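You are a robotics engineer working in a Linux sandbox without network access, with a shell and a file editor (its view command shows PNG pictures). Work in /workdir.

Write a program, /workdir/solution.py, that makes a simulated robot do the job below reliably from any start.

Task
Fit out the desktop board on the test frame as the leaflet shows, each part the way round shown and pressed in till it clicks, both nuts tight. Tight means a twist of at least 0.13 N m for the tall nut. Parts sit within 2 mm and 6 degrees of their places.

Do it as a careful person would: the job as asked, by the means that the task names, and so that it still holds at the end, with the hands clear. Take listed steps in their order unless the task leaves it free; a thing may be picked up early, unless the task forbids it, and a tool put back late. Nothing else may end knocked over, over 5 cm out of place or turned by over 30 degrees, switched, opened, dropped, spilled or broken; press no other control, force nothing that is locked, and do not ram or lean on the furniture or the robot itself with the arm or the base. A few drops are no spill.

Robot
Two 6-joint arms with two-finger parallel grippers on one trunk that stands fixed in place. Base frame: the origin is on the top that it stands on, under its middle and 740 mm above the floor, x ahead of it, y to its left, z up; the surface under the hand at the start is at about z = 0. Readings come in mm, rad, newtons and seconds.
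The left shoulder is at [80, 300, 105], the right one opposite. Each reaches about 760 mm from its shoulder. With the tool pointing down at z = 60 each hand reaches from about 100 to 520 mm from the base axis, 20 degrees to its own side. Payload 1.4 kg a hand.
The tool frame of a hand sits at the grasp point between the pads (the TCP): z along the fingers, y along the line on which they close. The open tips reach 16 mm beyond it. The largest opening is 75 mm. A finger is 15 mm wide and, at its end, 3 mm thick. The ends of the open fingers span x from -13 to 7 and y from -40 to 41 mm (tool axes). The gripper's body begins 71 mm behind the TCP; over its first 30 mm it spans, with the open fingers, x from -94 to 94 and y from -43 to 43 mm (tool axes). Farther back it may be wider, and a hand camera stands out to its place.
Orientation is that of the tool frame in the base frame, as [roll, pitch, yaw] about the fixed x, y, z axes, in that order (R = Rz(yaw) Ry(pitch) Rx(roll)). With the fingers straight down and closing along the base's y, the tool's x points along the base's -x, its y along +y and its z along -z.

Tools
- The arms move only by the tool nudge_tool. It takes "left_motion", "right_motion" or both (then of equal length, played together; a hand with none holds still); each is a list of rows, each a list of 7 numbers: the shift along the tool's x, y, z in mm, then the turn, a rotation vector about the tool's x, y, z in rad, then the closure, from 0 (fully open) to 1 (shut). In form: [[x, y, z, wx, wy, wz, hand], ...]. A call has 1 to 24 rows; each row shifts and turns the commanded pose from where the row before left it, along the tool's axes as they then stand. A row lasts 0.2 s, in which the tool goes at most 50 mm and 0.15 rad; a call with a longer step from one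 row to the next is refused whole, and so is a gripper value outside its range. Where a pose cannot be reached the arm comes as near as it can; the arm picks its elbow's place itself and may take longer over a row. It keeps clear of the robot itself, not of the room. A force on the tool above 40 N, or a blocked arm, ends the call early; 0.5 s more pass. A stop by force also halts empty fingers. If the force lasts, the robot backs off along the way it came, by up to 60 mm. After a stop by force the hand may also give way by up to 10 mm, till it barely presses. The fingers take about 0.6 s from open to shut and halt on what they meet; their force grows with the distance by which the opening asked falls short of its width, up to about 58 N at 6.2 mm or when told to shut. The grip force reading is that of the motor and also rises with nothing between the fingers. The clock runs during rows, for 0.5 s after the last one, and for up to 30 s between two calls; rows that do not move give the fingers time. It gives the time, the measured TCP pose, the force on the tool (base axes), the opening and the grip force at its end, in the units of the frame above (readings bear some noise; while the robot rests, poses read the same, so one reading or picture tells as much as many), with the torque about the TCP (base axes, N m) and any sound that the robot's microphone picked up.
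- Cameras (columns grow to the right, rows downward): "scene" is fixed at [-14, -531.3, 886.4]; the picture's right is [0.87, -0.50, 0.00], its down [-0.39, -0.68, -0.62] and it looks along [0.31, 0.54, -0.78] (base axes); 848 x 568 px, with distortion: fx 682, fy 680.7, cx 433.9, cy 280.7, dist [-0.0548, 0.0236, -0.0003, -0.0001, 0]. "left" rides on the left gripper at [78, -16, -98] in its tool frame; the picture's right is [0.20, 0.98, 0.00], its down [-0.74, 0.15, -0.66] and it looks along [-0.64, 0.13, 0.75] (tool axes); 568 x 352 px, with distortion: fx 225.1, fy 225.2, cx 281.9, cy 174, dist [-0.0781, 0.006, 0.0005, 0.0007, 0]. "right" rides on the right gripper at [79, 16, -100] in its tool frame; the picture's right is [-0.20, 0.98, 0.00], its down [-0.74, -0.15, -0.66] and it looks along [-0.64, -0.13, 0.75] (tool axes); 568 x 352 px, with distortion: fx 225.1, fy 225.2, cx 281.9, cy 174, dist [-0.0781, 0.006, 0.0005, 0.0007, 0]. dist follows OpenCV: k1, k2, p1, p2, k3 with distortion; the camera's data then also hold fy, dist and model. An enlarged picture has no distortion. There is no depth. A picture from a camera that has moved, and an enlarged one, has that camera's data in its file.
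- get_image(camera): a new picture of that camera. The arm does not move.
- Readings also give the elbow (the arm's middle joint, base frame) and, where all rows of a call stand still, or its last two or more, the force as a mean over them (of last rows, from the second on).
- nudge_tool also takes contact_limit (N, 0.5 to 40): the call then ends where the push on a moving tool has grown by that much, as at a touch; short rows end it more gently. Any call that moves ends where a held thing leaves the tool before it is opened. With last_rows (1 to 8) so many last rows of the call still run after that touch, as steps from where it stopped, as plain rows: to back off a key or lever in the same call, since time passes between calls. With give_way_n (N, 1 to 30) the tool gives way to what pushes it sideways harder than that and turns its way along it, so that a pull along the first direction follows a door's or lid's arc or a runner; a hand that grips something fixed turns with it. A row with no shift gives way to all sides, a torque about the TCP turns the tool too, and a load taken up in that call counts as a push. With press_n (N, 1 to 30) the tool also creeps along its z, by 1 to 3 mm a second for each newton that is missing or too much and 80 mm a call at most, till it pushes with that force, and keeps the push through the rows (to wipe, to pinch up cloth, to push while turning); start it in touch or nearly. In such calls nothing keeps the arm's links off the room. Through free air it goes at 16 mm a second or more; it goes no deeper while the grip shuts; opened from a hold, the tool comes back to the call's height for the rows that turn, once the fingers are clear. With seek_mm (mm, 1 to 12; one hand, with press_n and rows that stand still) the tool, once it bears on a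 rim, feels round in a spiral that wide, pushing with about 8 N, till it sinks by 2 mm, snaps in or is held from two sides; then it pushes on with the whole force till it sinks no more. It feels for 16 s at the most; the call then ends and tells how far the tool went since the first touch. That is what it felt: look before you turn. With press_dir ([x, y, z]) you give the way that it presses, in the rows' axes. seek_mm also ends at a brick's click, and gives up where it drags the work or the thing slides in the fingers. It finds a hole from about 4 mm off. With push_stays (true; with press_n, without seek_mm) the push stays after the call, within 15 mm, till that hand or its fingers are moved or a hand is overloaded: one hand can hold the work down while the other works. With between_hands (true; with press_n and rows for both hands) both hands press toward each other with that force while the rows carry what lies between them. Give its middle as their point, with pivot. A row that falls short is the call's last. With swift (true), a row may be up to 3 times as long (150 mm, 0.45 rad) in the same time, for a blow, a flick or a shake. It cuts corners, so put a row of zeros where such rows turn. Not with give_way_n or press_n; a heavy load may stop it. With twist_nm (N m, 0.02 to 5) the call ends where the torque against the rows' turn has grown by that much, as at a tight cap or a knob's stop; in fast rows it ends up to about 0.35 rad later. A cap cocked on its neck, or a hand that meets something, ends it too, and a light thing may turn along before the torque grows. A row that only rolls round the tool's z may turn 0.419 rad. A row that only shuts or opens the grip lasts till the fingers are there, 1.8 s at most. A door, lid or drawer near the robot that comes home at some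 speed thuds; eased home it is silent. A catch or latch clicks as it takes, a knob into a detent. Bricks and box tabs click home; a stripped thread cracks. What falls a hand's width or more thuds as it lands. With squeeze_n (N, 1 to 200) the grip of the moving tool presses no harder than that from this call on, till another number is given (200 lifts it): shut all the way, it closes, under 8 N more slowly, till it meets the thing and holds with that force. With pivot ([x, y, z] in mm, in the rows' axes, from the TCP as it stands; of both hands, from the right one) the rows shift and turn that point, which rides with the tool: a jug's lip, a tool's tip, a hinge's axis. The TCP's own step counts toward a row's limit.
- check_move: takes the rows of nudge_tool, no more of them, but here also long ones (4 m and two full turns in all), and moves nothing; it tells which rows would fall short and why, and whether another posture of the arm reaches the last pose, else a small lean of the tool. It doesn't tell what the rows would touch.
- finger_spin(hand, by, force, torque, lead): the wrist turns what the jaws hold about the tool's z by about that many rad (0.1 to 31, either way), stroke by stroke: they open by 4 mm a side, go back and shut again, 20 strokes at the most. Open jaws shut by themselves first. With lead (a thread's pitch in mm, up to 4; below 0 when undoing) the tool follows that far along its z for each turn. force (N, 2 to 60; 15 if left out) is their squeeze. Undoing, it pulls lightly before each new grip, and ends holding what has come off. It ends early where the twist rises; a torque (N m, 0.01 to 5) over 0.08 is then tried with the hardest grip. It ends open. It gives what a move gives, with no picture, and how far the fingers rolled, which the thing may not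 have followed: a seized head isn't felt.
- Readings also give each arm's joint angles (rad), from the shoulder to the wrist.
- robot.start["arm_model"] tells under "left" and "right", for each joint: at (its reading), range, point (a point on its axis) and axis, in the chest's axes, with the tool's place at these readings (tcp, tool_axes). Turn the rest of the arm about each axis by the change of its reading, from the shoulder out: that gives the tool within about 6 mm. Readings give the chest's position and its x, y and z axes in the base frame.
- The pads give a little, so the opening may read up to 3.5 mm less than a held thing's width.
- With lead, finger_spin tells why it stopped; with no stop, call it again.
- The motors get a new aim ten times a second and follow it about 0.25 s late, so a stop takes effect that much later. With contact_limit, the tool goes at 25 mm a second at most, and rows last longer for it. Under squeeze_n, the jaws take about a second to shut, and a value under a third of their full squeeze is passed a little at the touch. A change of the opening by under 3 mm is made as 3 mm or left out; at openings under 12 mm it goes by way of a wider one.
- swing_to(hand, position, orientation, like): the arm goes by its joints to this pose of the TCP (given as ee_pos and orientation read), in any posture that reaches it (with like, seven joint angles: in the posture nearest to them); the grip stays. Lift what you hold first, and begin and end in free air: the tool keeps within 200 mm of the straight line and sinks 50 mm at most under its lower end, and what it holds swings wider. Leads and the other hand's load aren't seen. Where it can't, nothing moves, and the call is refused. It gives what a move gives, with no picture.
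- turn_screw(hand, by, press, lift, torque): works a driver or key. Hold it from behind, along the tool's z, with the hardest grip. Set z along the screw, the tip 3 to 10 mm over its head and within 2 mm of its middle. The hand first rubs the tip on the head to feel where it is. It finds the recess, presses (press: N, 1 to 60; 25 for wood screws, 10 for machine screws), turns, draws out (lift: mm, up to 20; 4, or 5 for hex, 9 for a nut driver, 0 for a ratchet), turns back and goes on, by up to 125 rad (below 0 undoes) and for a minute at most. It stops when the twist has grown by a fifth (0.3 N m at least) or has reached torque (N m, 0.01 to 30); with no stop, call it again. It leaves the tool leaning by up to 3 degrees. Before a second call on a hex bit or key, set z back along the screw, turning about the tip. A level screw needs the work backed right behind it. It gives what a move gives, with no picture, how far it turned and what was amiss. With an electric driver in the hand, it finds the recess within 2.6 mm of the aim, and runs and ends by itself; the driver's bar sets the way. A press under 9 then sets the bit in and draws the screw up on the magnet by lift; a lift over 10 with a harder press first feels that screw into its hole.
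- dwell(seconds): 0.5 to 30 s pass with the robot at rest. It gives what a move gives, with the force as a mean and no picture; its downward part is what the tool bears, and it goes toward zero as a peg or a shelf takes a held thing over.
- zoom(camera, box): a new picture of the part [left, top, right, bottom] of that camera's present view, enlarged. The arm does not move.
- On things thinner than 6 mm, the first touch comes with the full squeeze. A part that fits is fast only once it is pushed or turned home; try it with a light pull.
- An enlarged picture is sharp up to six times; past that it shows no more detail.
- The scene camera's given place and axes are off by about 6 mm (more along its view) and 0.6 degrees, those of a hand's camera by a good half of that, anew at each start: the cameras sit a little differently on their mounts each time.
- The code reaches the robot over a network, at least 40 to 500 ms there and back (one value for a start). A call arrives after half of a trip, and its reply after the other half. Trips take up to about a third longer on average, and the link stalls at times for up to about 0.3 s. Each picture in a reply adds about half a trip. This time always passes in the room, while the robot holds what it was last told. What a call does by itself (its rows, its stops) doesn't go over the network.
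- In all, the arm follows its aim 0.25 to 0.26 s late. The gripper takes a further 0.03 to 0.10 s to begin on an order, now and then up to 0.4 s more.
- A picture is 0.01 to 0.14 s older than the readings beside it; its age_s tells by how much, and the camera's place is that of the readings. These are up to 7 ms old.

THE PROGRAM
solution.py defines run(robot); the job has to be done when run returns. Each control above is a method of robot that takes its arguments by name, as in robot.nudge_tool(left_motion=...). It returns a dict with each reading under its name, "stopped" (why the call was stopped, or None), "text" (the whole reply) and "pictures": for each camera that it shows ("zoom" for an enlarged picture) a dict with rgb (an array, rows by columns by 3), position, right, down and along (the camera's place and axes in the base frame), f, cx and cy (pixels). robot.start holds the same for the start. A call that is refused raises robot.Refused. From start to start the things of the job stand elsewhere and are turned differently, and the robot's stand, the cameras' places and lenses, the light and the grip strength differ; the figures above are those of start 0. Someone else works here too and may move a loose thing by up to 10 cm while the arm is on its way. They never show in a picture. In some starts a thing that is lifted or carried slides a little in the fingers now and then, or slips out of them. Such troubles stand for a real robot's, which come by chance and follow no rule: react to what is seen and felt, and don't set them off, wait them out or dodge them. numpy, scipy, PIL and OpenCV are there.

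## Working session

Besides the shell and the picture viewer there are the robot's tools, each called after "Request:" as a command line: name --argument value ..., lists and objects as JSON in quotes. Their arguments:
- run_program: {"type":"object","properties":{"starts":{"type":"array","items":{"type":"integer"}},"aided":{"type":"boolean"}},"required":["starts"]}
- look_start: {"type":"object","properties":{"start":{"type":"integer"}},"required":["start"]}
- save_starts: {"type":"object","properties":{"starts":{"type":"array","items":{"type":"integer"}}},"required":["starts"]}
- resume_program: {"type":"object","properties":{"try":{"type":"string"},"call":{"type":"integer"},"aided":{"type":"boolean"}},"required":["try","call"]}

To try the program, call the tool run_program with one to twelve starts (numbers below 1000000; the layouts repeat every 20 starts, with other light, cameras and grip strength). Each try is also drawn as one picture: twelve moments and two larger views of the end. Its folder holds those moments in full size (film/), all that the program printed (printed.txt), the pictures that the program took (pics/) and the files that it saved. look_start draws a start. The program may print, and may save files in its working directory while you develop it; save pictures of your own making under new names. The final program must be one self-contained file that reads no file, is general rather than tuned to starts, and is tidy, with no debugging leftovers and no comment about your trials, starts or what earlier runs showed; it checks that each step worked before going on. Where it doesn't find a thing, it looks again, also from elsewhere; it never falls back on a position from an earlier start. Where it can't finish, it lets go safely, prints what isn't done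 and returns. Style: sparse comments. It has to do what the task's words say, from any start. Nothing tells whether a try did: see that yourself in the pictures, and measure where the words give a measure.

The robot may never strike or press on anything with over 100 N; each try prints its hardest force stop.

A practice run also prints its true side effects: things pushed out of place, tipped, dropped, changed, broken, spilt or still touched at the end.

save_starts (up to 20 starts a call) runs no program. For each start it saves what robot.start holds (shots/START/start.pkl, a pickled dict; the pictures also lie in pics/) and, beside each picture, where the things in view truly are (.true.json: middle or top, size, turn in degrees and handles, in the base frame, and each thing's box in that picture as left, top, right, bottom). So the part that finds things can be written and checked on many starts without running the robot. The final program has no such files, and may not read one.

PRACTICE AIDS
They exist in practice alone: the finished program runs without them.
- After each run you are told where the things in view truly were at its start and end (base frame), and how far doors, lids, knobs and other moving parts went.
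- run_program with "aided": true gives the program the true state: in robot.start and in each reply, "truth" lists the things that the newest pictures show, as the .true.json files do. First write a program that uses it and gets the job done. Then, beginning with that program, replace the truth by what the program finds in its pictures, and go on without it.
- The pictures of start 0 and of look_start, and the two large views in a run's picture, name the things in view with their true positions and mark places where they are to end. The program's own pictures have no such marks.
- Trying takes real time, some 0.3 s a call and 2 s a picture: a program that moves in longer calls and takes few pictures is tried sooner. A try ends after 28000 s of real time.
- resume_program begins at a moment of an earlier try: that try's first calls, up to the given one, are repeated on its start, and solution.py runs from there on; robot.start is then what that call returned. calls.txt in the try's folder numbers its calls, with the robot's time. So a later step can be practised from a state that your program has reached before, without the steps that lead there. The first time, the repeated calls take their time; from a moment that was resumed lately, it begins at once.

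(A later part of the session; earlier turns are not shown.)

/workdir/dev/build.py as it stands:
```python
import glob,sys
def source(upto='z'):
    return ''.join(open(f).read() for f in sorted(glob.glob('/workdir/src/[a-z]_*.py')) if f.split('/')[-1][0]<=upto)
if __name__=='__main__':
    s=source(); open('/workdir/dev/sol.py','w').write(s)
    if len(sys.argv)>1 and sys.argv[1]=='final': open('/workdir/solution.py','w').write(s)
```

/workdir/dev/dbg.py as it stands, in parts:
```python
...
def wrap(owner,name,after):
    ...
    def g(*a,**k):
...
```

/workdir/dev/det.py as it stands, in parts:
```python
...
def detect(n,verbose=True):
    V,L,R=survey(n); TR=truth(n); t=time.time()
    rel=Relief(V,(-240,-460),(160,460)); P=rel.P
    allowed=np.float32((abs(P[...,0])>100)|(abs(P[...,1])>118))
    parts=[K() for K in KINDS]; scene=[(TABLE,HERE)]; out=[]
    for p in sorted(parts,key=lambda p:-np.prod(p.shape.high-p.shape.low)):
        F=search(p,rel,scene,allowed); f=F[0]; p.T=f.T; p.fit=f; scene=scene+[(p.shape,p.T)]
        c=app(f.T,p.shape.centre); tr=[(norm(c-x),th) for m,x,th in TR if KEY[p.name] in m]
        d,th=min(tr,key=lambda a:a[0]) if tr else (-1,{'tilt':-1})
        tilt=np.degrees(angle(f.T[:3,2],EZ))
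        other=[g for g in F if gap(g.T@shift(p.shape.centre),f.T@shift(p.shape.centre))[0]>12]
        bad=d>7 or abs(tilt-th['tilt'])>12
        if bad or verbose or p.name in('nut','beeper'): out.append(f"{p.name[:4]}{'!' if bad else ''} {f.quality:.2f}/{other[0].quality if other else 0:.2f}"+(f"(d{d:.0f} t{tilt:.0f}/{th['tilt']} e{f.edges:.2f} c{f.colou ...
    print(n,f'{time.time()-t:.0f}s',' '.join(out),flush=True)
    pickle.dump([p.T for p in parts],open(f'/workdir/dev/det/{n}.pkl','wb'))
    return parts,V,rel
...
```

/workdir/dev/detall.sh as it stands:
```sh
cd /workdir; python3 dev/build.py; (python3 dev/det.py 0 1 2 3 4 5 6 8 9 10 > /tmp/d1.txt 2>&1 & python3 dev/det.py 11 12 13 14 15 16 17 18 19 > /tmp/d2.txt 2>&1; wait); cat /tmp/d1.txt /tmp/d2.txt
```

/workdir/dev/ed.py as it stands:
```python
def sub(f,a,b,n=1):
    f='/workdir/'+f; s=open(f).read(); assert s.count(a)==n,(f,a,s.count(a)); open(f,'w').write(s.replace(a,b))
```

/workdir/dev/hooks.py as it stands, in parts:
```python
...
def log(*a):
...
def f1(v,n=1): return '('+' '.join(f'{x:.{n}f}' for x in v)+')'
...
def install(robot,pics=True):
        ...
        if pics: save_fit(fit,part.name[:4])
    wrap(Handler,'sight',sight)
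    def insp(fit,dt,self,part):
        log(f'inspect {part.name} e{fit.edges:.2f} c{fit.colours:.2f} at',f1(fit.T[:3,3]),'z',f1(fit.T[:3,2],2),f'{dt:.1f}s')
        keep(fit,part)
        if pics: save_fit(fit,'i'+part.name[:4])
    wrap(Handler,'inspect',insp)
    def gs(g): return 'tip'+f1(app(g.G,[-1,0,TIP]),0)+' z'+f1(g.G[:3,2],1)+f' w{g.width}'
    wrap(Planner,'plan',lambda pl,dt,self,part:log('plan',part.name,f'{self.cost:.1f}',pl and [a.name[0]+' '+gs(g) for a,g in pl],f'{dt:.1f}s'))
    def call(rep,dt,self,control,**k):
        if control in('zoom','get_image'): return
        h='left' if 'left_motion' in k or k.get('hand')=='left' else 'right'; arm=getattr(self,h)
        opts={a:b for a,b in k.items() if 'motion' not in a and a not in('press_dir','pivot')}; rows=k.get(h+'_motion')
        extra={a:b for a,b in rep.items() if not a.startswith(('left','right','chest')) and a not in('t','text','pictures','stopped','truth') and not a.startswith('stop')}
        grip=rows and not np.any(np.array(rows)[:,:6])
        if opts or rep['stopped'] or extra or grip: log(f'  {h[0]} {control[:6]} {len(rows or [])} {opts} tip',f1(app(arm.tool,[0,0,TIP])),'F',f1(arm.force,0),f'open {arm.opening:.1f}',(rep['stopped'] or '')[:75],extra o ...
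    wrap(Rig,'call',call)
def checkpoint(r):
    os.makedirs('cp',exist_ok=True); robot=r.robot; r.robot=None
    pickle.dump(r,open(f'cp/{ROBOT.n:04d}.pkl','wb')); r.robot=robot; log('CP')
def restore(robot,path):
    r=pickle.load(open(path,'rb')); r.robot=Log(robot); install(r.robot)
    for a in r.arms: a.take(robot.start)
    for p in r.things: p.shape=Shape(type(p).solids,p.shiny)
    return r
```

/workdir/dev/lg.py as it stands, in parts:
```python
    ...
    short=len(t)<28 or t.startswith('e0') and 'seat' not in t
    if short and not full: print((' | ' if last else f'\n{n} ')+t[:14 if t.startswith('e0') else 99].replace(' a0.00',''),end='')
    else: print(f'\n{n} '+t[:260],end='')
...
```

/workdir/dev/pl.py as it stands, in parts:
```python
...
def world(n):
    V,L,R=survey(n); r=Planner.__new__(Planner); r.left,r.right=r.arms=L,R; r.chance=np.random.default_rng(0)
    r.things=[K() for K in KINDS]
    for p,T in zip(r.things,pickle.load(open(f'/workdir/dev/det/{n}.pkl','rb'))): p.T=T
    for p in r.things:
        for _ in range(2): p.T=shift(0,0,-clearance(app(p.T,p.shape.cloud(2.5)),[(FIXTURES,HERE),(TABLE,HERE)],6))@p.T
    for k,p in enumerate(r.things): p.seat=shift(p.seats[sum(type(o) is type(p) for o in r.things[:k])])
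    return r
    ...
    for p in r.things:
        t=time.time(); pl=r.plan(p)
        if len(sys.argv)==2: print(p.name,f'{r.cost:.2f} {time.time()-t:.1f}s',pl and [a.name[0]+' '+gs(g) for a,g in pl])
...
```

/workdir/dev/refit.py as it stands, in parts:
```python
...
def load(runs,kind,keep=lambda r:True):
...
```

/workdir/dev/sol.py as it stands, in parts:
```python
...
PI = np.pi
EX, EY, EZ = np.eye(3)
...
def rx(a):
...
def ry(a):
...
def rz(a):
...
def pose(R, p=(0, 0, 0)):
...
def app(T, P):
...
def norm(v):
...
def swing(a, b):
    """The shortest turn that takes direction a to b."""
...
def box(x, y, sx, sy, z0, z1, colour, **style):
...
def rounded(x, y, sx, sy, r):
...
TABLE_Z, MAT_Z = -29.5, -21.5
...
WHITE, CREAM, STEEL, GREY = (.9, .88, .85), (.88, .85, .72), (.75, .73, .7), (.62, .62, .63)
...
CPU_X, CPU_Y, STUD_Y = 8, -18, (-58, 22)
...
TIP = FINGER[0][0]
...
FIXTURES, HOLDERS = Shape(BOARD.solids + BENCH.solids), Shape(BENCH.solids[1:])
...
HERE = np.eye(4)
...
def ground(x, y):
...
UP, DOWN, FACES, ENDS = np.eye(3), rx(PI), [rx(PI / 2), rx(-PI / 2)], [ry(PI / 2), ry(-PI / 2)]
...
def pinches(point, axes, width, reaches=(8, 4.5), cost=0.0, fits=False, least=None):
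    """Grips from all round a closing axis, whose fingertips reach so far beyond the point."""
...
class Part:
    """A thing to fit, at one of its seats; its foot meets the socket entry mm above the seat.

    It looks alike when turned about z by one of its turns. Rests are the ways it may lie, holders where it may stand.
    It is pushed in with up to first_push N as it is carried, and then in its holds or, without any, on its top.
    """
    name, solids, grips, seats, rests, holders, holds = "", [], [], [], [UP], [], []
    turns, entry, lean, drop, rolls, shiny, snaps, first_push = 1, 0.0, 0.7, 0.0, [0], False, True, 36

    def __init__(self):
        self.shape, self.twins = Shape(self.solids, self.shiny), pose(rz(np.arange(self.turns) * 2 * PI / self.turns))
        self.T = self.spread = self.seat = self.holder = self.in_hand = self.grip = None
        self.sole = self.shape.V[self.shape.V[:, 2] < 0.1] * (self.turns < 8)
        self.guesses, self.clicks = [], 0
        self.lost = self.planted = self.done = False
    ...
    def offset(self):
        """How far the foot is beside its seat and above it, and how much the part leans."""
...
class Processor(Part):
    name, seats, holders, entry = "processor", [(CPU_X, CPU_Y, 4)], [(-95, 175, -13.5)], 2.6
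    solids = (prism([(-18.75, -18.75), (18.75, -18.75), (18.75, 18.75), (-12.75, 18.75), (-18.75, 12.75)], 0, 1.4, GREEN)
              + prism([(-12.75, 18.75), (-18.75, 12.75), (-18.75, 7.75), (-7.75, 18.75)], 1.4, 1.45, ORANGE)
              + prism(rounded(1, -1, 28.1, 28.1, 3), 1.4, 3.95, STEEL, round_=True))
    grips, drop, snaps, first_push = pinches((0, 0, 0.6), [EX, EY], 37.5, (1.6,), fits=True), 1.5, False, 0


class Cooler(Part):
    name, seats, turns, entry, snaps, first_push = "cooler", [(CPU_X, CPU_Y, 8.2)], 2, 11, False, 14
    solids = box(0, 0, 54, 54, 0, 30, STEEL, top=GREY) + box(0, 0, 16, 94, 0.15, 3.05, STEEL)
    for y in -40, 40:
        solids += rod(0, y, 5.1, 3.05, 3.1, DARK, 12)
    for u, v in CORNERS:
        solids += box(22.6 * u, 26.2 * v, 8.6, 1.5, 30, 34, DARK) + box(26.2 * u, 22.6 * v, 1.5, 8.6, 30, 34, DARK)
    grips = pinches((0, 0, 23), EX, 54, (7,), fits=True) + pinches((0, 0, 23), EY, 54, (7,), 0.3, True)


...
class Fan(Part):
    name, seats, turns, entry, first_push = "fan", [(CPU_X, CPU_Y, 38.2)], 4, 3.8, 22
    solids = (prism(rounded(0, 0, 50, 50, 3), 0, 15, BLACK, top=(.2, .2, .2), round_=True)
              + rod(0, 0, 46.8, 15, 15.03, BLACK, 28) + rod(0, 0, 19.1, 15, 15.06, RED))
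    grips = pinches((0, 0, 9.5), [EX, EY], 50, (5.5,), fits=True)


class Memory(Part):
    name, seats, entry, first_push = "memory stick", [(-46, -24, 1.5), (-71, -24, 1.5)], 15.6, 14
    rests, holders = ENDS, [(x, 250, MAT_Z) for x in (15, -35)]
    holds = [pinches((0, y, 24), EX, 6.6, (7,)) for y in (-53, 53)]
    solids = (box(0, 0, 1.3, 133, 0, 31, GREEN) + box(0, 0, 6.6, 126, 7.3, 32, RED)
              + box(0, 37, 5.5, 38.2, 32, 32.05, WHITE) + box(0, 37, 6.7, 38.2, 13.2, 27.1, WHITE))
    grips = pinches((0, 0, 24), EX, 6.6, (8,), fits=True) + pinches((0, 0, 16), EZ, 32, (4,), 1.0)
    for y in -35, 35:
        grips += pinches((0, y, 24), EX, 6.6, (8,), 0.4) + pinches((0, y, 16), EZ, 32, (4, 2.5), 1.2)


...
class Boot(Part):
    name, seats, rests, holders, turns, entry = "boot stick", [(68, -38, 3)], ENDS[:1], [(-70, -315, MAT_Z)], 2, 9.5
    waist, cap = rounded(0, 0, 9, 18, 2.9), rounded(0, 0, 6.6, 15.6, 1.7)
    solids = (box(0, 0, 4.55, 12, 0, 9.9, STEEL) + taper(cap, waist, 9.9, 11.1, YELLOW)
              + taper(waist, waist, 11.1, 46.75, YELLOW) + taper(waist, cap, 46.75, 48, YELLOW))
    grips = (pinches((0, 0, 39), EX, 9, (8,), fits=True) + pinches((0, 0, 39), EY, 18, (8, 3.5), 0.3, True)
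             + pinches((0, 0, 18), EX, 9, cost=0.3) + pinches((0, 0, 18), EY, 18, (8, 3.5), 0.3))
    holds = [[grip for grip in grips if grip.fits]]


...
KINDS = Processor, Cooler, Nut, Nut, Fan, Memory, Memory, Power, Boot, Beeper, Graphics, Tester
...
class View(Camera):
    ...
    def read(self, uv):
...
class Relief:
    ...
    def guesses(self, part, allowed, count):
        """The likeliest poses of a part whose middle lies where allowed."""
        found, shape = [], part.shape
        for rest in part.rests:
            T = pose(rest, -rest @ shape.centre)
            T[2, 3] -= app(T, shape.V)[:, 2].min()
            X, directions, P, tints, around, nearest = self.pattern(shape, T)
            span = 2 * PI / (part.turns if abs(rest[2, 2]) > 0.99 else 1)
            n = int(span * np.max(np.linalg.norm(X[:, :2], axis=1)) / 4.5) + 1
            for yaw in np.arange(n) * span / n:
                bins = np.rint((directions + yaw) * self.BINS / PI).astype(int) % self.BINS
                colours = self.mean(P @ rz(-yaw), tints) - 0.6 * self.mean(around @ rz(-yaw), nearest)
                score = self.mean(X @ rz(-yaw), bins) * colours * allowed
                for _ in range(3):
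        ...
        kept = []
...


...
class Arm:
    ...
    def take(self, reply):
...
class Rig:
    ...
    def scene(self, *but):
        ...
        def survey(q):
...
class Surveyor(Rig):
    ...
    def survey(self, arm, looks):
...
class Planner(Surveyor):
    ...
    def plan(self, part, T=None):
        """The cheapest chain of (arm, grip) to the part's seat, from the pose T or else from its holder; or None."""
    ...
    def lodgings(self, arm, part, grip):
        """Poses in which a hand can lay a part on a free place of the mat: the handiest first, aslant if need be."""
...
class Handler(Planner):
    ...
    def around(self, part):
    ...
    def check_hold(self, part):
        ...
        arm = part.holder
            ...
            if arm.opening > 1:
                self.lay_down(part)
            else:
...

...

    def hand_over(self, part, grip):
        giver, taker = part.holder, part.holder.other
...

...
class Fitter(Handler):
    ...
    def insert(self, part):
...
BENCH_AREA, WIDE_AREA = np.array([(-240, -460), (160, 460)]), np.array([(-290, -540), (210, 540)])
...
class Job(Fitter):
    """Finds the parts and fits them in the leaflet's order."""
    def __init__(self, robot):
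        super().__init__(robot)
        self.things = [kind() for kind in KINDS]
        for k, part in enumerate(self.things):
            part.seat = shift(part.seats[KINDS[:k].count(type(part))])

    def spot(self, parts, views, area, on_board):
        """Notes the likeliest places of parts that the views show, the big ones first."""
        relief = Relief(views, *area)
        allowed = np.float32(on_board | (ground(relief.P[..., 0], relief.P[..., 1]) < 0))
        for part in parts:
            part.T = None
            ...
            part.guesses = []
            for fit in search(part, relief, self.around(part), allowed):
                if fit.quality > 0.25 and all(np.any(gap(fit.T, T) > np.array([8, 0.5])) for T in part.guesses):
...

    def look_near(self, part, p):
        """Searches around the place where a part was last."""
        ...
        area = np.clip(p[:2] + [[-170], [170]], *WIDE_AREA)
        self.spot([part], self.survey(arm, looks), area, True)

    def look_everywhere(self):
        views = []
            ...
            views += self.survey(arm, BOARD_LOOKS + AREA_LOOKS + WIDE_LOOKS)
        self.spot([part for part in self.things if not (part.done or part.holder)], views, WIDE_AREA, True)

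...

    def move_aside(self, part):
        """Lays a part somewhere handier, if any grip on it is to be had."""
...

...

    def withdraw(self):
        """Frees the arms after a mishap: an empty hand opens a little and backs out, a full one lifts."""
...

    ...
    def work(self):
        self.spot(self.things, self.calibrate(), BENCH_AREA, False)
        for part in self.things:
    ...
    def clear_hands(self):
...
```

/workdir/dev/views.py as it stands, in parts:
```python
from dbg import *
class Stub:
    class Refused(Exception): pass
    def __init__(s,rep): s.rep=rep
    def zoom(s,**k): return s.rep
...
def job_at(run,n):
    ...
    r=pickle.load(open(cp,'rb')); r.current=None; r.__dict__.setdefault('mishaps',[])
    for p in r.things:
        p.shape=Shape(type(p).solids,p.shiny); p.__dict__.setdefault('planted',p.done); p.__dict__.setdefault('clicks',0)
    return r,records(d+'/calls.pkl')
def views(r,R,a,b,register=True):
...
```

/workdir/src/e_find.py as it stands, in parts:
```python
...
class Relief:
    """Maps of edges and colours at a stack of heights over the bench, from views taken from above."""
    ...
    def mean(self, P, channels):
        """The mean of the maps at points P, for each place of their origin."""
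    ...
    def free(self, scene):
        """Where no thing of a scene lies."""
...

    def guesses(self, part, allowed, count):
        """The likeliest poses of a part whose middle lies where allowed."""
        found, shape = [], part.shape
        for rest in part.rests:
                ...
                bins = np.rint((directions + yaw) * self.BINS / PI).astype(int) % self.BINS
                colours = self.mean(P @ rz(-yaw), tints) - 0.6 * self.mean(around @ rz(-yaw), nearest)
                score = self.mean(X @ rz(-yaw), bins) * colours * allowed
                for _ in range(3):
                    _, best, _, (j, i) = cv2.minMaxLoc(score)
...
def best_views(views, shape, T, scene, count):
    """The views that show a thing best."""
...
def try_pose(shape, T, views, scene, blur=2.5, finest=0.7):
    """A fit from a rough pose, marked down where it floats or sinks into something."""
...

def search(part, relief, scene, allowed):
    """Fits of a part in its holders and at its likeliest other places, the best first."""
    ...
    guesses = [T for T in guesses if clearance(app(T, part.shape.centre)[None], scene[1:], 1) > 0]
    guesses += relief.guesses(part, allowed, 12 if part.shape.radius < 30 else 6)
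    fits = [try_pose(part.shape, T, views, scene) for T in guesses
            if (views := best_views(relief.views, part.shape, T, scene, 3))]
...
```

```bash
cd /workdir; cat > /tmp/e3.py <<'EOF'
import sys; sys.path.insert(0,'/workdir/dev')
from ed import sub
sub('src/e_find.py','''    def guesses(self, part, allowed, count):
        """The likeliest poses of a part whose middle lies where allowed."""
''','''    def guesses(self, part, allowed, count, before=None):
        """The likeliest poses of a part whose middle lies where allowed, and that an earlier relief did not show."""
''')
sub('src/e_find.py','''                colours = self.mean(P @ rz(-yaw), tints) - 0.6 * self.mean(around @ rz(-yaw), nearest)
                score = self.mean(X @ rz(-yaw), bins) * colours * allowed
''','''                now, *then = (r.mean(X @ rz(-yaw), bins)
                              * (r.mean(P @ rz(-yaw), tints) - 0.6 * r.mean(around @ rz(-yaw), nearest)).clip(0)
                              for r in (self, before) if r)
                score = (now - sum(then)) * allowed
''')
sub('src/e_find.py','''def search(part, relief, scene, allowed):''','''def search(part, relief, before, scene, allowed):''')
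sub('src/e_find.py','''    guesses += relief.guesses(part, allowed, 12 if part.shape.radius < 30 else 6)
''','''    for earlier in {None, before}:
        guesses += relief.guesses(part, allowed, 12 if part.shape.radius < 30 else 6, earlier)
''')
EOF
python3 /tmp/e3.py; python3 dev/build.py; cat > /tmp/t1.py <<'EOF'
import sys; sys.path.insert(0,'/workdir/dev')
from views import *
r,R=job_at('022_start10',434)
nut=r.things[3]; nut.lost=True
import copy
th=r.things; r.things=[]; V0=[v for v in views(r,R,1,59) if R[v.n][0]=='zoom' and v.ok is not None and R[v.n][1]['box']!=[154,110,414,271]]; r.things=th; print(len(V0))
V=views(r,R,434,442)
T0=pose(swing(EZ,(-0.09,.99,.09)),(-26.3,-63.8,6)); c0=app(T0,nut.shape.centre)
p=np.array([15,-60]); area=np.clip(p[:2] + [[-170], [170]], *WIDE_AREA)
t=time.time(); rel=Relief(V,*area); old=Relief(V0,*area); scene=r.around(nut)
allowed=np.ones(rel.P.shape[:2],np.float32)*rel.free(scene[1:]) * np.where(rel.free([(HOLDERS, HERE)]), 1, 0.7).astype(np.float32)
G=rel.guesses(nut,allowed,60,old); print(time.time()-t)
for k,T in enumerate(G):
    d=norm(app(T,nut.shape.centre)-c0)
    if d<15 or k<6:
        f=try_pose(nut.shape,T,best_views(V,nut.shape,T,scene,3),scene); print(k,f'd{d:.0f}',app(T,nut.shape.centre),T[:3,2],f'e{f.edges:.2f} c{f.colours:.2f} q{f.quality:.2f}')
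r.current=nut; nut.lost=False; nut.T=T0; t=time.time(); pl=r.plan(nut,T0); print(r.cost,pl and [(a.name,app(g.G,[-1,0,TIP]),g.G[:3,2]) for a,g in pl],time.time()-t)
pickle.dump((V,V0),open('/tmp/vv.pkl','wb'))
EOF
python3 /tmp/t1.py
```

```text
18
3.955296039581299
0 d3 [-29.   -40.    10.17] [-0.14  0.99  0.07] e0.87 c0.77 q0.76
1 d18 [-25.   -24.    10.17] [-0.99 -0.09  0.07] e0.75 c0.51 q0.42
2 d7 [-31.   -44.    14.14] [ 0.09 -0.94  0.32] e0.67 c0.58 q0.51
3 d165 [89.   74.    7.76] [ 0.05  0.97 -0.23] e0.59 c0.43 q0.38
4 d174 [91.   84.    0.96] [0.05 1.   0.07] e0.55 c0.50 q0.39
5 d150 [  55.  -166.     0.5] [0. 0. 1.] e0.58 c0.29 q0.31
17 d6 [-23.   -40.    10.17] [-0.99 -0.09  0.07] e0.57 c0.43 q0.29
37 d8 [-29.   -44.    15.65] [ 0.4  -0.89 -0.23] e0.57 c0.58 q0.44
40 d13 [-31.   -32.    15.65] [-0.64  0.74 -0.23] e0.60 c0.54 q0.44
57 d13 [-19.   -48.    14.14] [0.57 0.76 0.32] e0.56 c0.59 q0.17
4.302942924919975 [('right', array([0.  , 2.9 , 5.78]), array([0.  , 0.97, 0.26])), ('left', array([ 0.,  0., 31.]), array([ 0.,  0., -1.]))] 3.5645432472229004
```

```bash
cd /workdir; cat > /tmp/e4.py <<'EOF'
import sys; sys.path.insert(0,'/workdir/dev')
from ed import sub
sub('src/e_find.py','''    for earlier in {None, before}:
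''','''    for earlier in (None, before) if before else (None,):
''')
sub('src/e_find.py','''        for rest in part.rests:
''','''        for rest in part.rests + part.tumbles * bool(before):
''')
sub('src/c_parts.py','''    It looks alike when turned about z by one of its turns. Rests are the ways it may lie, holders where it may stand.
''','''    It looks alike when turned about z by one of its turns. Rests are the ways it may lie, tumbles further ways after
    a fall, and holders where it may stand.
''')
sub('src/c_parts.py','''    name, solids, grips, seats, rests, holders, holds = "", [], [], [], [UP], [], []''','''    name, solids, grips, seats, rests, tumbles, holders, holds = "", [], [], [], [UP], [], [], []''')
sub('src/c_parts.py','''    name, seats, holders, entry = "processor", [(CPU_X, CPU_Y, 4)], [(-95, 175, -13.5)], 2.6
''','''    name, seats, holders, entry, tumbles = "processor", [(CPU_X, CPU_Y, 4)], [(-95, 175, -13.5)], 2.6, [DOWN]
''')
sub('src/c_parts.py','''    solids = box(0, 0, 54, 54, 0, 30, STEEL, top=GREY)''','''    tumbles = [DOWN, ry(PI / 2), rx(1.0)]
    solids = box(0, 0, 54, 54, 0, 30, STEEL, top=GREY)''')
sub('src/c_parts.py','''    name, seats, turns, entry, first_push = "fan", [(CPU_X, CPU_Y, 38.2)], 4, 3.8, 22
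''','''    name, seats, turns, entry, first_push, tumbles = "fan", [(CPU_X, CPU_Y, 38.2)], 4, 3.8, 22, [DOWN, rx(PI / 2)]
''')
sub('src/c_parts.py','''    grips = pinches((0, 0, 9.5), [EX, EY], 50, (5.5,), fits=True)''','''    grips = pinches((0, 0, 9.5), [EX, EY], 50, (5.5, 3), fits=True)''')
sub('src/c_parts.py','''    rests, holders = ENDS, [(x, 250, MAT_Z) for x in (15, -35)]''','''    rests, tumbles, holders = ENDS, [DOWN], [(x, 250, MAT_Z) for x in (15, -35)]''')
sub('src/c_parts.py','''    waist, cap = rounded(0, 0, 9, 18, 2.9), rounded(0, 0, 6.6, 15.6, 1.7)''','''    tumbles, waist, cap = FACES[:1], rounded(0, 0, 9, 18, 2.9), rounded(0, 0, 6.6, 15.6, 1.7)''')
sub('src/l_job.py','''    def spot(self, parts, views, area, on_board):
        """Notes the likeliest places of parts that the views show, the big ones first."""
        relief = Relief(views, *area)
        allowed = np.float32(on_board | (ground(relief.P[..., 0], relief.P[..., 1]) < 0))
''','''    def spot(self, parts, views, area):
        """Notes the likeliest places of parts that the views show, the big ones first."""
        relief, before = Relief(views, *area), self.first_views and Relief(self.first_views, *area)
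        allowed = np.float32(bool(before) | (ground(relief.P[..., 0], relief.P[..., 1]) < 0))
        self.first_views = self.first_views or views
''')
sub('src/l_job.py','search(part, relief, self.around(part), allowed)','search(part, relief, before, self.around(part), allowed)')
sub('src/l_job.py','self.survey(arm, looks), area, True)','self.survey(arm, looks), area)')
sub('src/l_job.py','views, WIDE_AREA, True)','views, WIDE_AREA)')
sub('src/l_job.py','BENCH_AREA, False)','BENCH_AREA)')
sub('src/l_job.py','''        self.things = [kind() for kind in KINDS]
''','''        self.things, self.first_views = [kind() for kind in KINDS], None
''')
sub('dev/hooks.py',"""f'open {arm.opening:.1f}',""","""f'open {arm.opening:.1f}'+(f' G{rep[h+"_gripper_force"]:.0f}' if arm.closure==1 else ''),""")
sub('dev/hooks.py',"""    wrap(Planner,'plan',lambda pl,dt,self,part:""","""    wrap(Planner,'plan',lambda pl,dt,self,part,*a:""")
sub('dev/hooks.py',"""e{fit.edges:.2f} c{fit.colours:.2f} at'""","""e{fit.edges:.2f} c{fit.colours:.2f} t{fit.trust:.2f} at'""")
sub('dev/hooks.py',"""    pickle.dump(r,open(f'cp/{ROBOT.n:04d}.pkl','wb')); r.robot=robot; log('CP')""","""    V=r.first_views; r.first_views=None
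    if not os.path.exists('first.pkl'): pickle.dump(V,open('first.pkl','wb'))
    pickle.dump(r,open(f'cp/{ROBOT.n:04d}.pkl','wb')); r.robot=robot; r.first_views=V; log('CP')""")
sub('dev/hooks.py',"""    for a in r.arms: a.take(robot.start)""","""    r.first_views=pickle.load(open(os.path.dirname(path)+'/../first.pkl','rb'))
    for a in r.arms: a.take(robot.start)""")
sub('dev/lg.py',"""r'[lr] nudge_ 1 .*open [\\d.]+\\s*$'""","""r'[lr] nudge_ 1 .*open [\\d.]+( G\\d+)?\\s*$'""")
sub('dev/lg.py',"""r'[lr] nudge_ \\d+ tip.*open [\\d.]+ *$'""","""r'[lr] nudge_ \\d+ tip.*open [\\d.]+( G\\d+)? *$'""")
sub('dev/lg.py',"""t[:14 if""","""t[:16 if""")
sub('dev/views.py',"""    for p in r.things:
""","""    if os.path.exists(d+'/first.pkl'): r.first_views=pickle.load(open(d+'/first.pkl','rb'))
    for p in r.things:
""")
sub('dev/views.py',"from dbg import *","from dbg import *\nimport os")
sub('dev/det.py',"search(p,rel,scene,allowed)","search(p,rel,None,scene,allowed)")
sub('dev/pl.py',"r.chance=np.random.default_rng(0)","r.chance=np.random.default_rng(0); r.mishaps=[]")
sub('dev/pl.py',"pl=r.plan(p)","pl=r.plan(p,p.T)")
EOF
python3 /tmp/e4.py; cat > dev/full.py <<'EOF'
import sys,os; sys.path.insert(0,'/workdir/dev')
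from hooks import *
import hooks
class Cap(BaseException): pass
def note(*a):
    log('##',*a); print(f'[{hooks.ROBOT.n}]',*[str(x)[:400 if 'Traceback' not in str(x) else 4000] for x in a],file=open('brief.txt','a'))
def patch(cap,attempts,go_on):
    sol.print=lambda *a:note(*a); sol.ATTEMPTS=attempts
    fit=Job.fit
    def fit2(self,part):
        checkpoint(self); t=hooks.ROBOT.t; note('>',part.name)
        try: fit(self,part)
        except Trouble as e:
            if not go_on: raise
            note('FAILED',e); self.clear_hands(); return
        o=part.offset(); note(f'ok {part.name} {o[0]:.1f} {o[1]:.1f} {np.degrees(o[2]):.1f} k{part.clicks} {hooks.ROBOT.t-t:.0f}s')
    Job.fit=fit2
    for owner,name in ((Job,'look_near'),(Job,'look_everywhere'),(Job,'move_aside'),(Handler,'hand_over'),(Handler,'lay_down'),(Fitter,'shove'),(Fitter,'stands'),(Fitter,'poke'),(Job,'withdraw'),(Handler,'grasp'),(Fitter,'hover'),(Handler,'let_go'),(Fitter,'tighten')):
        def mk(f,name):
            def g(self,*a,**k):
                if name=='withdraw' and isinstance(sys.exc_info()[1],ValueError): note(traceback.format_exc())
                if hooks.ROBOT.n>cap and name in('withdraw','grasp'): raise Cap()
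                log('--',name,getattr(a[0],'name','') if a else ''); return f(self,*a,**k)
            return g
        setattr(owner,name,mk(getattr(owner,name),name))
    wrap(Job,'spot',lambda r,dt,self,parts,*a:log('spot',*[f'{p.name[:4]}{f1(p.T[:3,3],0) if p.T is not None else None}+{len(p.guesses)}' for p in parts],f'{dt:.0f}s'))
def end(job):
    print(f'calls {hooks.ROBOT.n} t {hooks.ROBOT.t:.0f} cpu {time.process_time():.0f}', 'undone',[p.name[:4] for p in job.things if not p.done])
def runner(cap=1650,attempts=4,go_on=True):
    def run(robot):
        robot=Log(robot); install(robot); patch(cap,attempts,go_on); jobs=[]
        wrap(Job,'__init__',lambda r,dt,self,*a:jobs.append(self))
        try: sol.run(robot)
        except Cap: note('CAP')
        except Exception:
            note(traceback.format_exc()); print('CRASH')
        end(jobs[0])
    return run
run=runner()
def resume(path,only=None,cap=900,attempts=4,skip=0):
    def run(robot):
        job=restore(robot,path); patch(cap,attempts,True)
        try:
            for p in [p for p in job.things if not p.done][skip:][:only]: job.fit(p)
            job.clear_hands()
        except Cap: note('CAP')
        except Exception:
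            note(traceback.format_exc()); print('CRASH')
        end(job)
    return run
EOF
python3 dev/build.py; python3 -m pyflakes dev/sol.py 2>&1 | head; grep -n "clicked\|regrip\|is_home\|PITCH" src/*.py; python3 dev/pl.py 2 8 11 16 19; free -m
```

```text
python3.13: No module named pyflakes
src/l_job.py:133:        """Presses a part that stands in its socket till it has clicked and is seen to be down."""
2 12s pro r0.0/0 coo l1.4/30 nut lr2.3/0 nut rlr3.9/0 fan l1.7/30 mem l1.5/30 mem l0.7/15 pow rlr4.3/0 boo r0.2/0 bee rlr4.3/0 gra rlr4.1/15 tes r0.4/15
8 12s pro r0.0/0 coo l1.4/30 nut lr2.6/0 nut lr3.4/0 fan l1.7/30 mem l1.5/30 mem l0.8/15 pow rlr4.6/0 boo r0.2/0 bee lr2.0/0 gra rl3.0/15 tes r0.4/15
11 11s pro r0.1/0 coo l1.4/30 nut lr3.2/0 nut lr2.6/0 fan l1.7/30 mem l1.4/30 mem l0.8/15 pow rlr4.3/0 boo r0.4/15 bee rl4.3/30 gra rl4.9/15 tes rl2.9/15
16 18s pro r0.5/0 coo l0.3/15 nut NONE nut lr3.4/0 fan l0.5/15 mem l0.5/15 mem l0.5/15 pow rl4.2/15 boo r0.2/0 bee NONE gra rl2.5/0 tes r0.5/15
19 12s pro rlr3.6/0 coo l0.4/15 nut lr3.6/0 nut lr3.3/0 fan l0.5/15 mem l0.5/0 mem l0.3/0 pow r0.4/15 boo r0.4/15 bee NONE gra lr3.8/15 tes r1.8/30
               total        used        free      shared  buff/cache   available
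Mem:            3984         357        3374          13         492        3627
Swap:              0           0           0
```

```bash
cd /workdir; cat > dev/lint.py <<'EOF'
import ast,sys,builtins,re,symtable
f=sys.argv[1] if len(sys.argv)>1 else '/workdir/dev/sol.py'; src=open(f).read(); tree=ast.parse(src)
top=symtable.symtable(src,f,'exec'); G={s.get_name() for s in top.get_symbols() if s.is_assigned() or s.is_imported() or s.is_namespace()}|set(dir(builtins))
def walk(t):
    for s in t.get_symbols():
        if s.is_global() and s.is_referenced() and s.get_name() not in G: print('undefined',s.get_name(),'in',t.get_name())
    for c in t.get_children(): walk(c)
walk(top)
defs={n.name for n in ast.walk(tree) if isinstance(n,(ast.FunctionDef,ast.ClassDef))}
stored={n.attr for n in ast.walk(tree) if isinstance(n,ast.Attribute) and isinstance(n.ctx,ast.Store)}|{n.id for n in ast.walk(tree) if isinstance(n,ast.Name) and isinstance(n.ctx,ast.Store)}
for n in ast.walk(tree):
    if isinstance(n,ast.Attribute) and isinstance(n.value,ast.Name) and n.value.id in('self','part','arm','grip','view','fit','job') and n.attr not in defs|stored: print('attr?',n.value.id,n.attr,n.lineno)
loaded={n.attr for n in ast.walk(tree) if isinstance(n,ast.Attribute) and isinstance(n.ctx,ast.Load)}|{n.id for n in ast.walk(tree) if isinstance(n,ast.Name) and isinstance(n.ctx,ast.Load)}
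print('unused:',sorted((defs|stored)-loaded-{'__init__','run','_'}))
print('long lines:',[i+1 for i,l in enumerate(src.split('\n')) if len(l)>124], 'lines',src.count('\n'))
EOF
python3 dev/lint.py; /usr/bin/time -v python3 dev/det.py 8 2>&1 | grep -i "maximum res\|^8"; python3 - <<'EOF'
import resource,subprocess
subprocess.run(['python3','dev/det.py','8']); print(resource.getrusage(resource.RUSAGE_CHILDREN).ru_maxrss/1e3)
subprocess.run(['python3','dev/pl.py','8','2']); print(resource.getrusage(resource.RUSAGE_CHILDREN).ru_maxrss/1e3)
EOF
```

```text
unused: ['anchored']
long lines: [] lines 2283
8 24s cool 0.71/0.26(d1 t1/0 e0.87 c0.67) grap 0.76/0.50(d1 t84/85 e0.91 c0.71) fan 0.79/0.21(d0 t0/0 e0.94 c0.72) memo 0.65/0.59(d1 t5/0 e0.83 c0.62) memo 0.59/0.21(d1 t5/0 e0.77 c0.59) test 0.49/0.09(d1 t5/4 e0.78 c0.39) powe 0.70/0.41(d2 t90/88 e0.87 c0.66) nut 0.70/0.66(d1 t86/85 e0.86 c0.65) nut 0.66/0.44(d1 t85/85 e0.83 c0.63) boot 0.59/0.22(d1 t1/0 e0.72 c0.67) proc 0.68/0.38(d1 t0/0 e0.84 c0.65) beep 0.76/0.37(d2 t179/180 e0.87 c0.76)
8 12s pro r0.0/0 coo l1.4/30 nut lr3.6/0 nut lr2.6/0 fan l1.7/30 mem l1.5/30 mem l0.8/15 pow rlr4.7/0 boo r0.2/0 bee lr2.0/0 gra rl3.0/15 tes r0.4/15
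2 11s pro r0.0/0 coo l1.4/30 nut lr2.3/0 nut rlr3.9/0 fan l1.7/30 mem l1.5/30 mem l0.7/15 pow rlr4.3/0 boo r0.2/0 bee rlr4.3/0 gra rlr4.1/15 tes r0.4/15
255.728
255.728
```

```bash
cd /workdir; echo "from full import run" > /tmp/x; cat solution.py; printf "import sys; sys.path.insert(0,'/workdir/dev')\nfrom full import run\n" > solution.py
cp dev/sol.py dev/sol_024.py
```

```text
import sys; sys.path.insert(0,"/workdir/dev")
from exp7 import run
```

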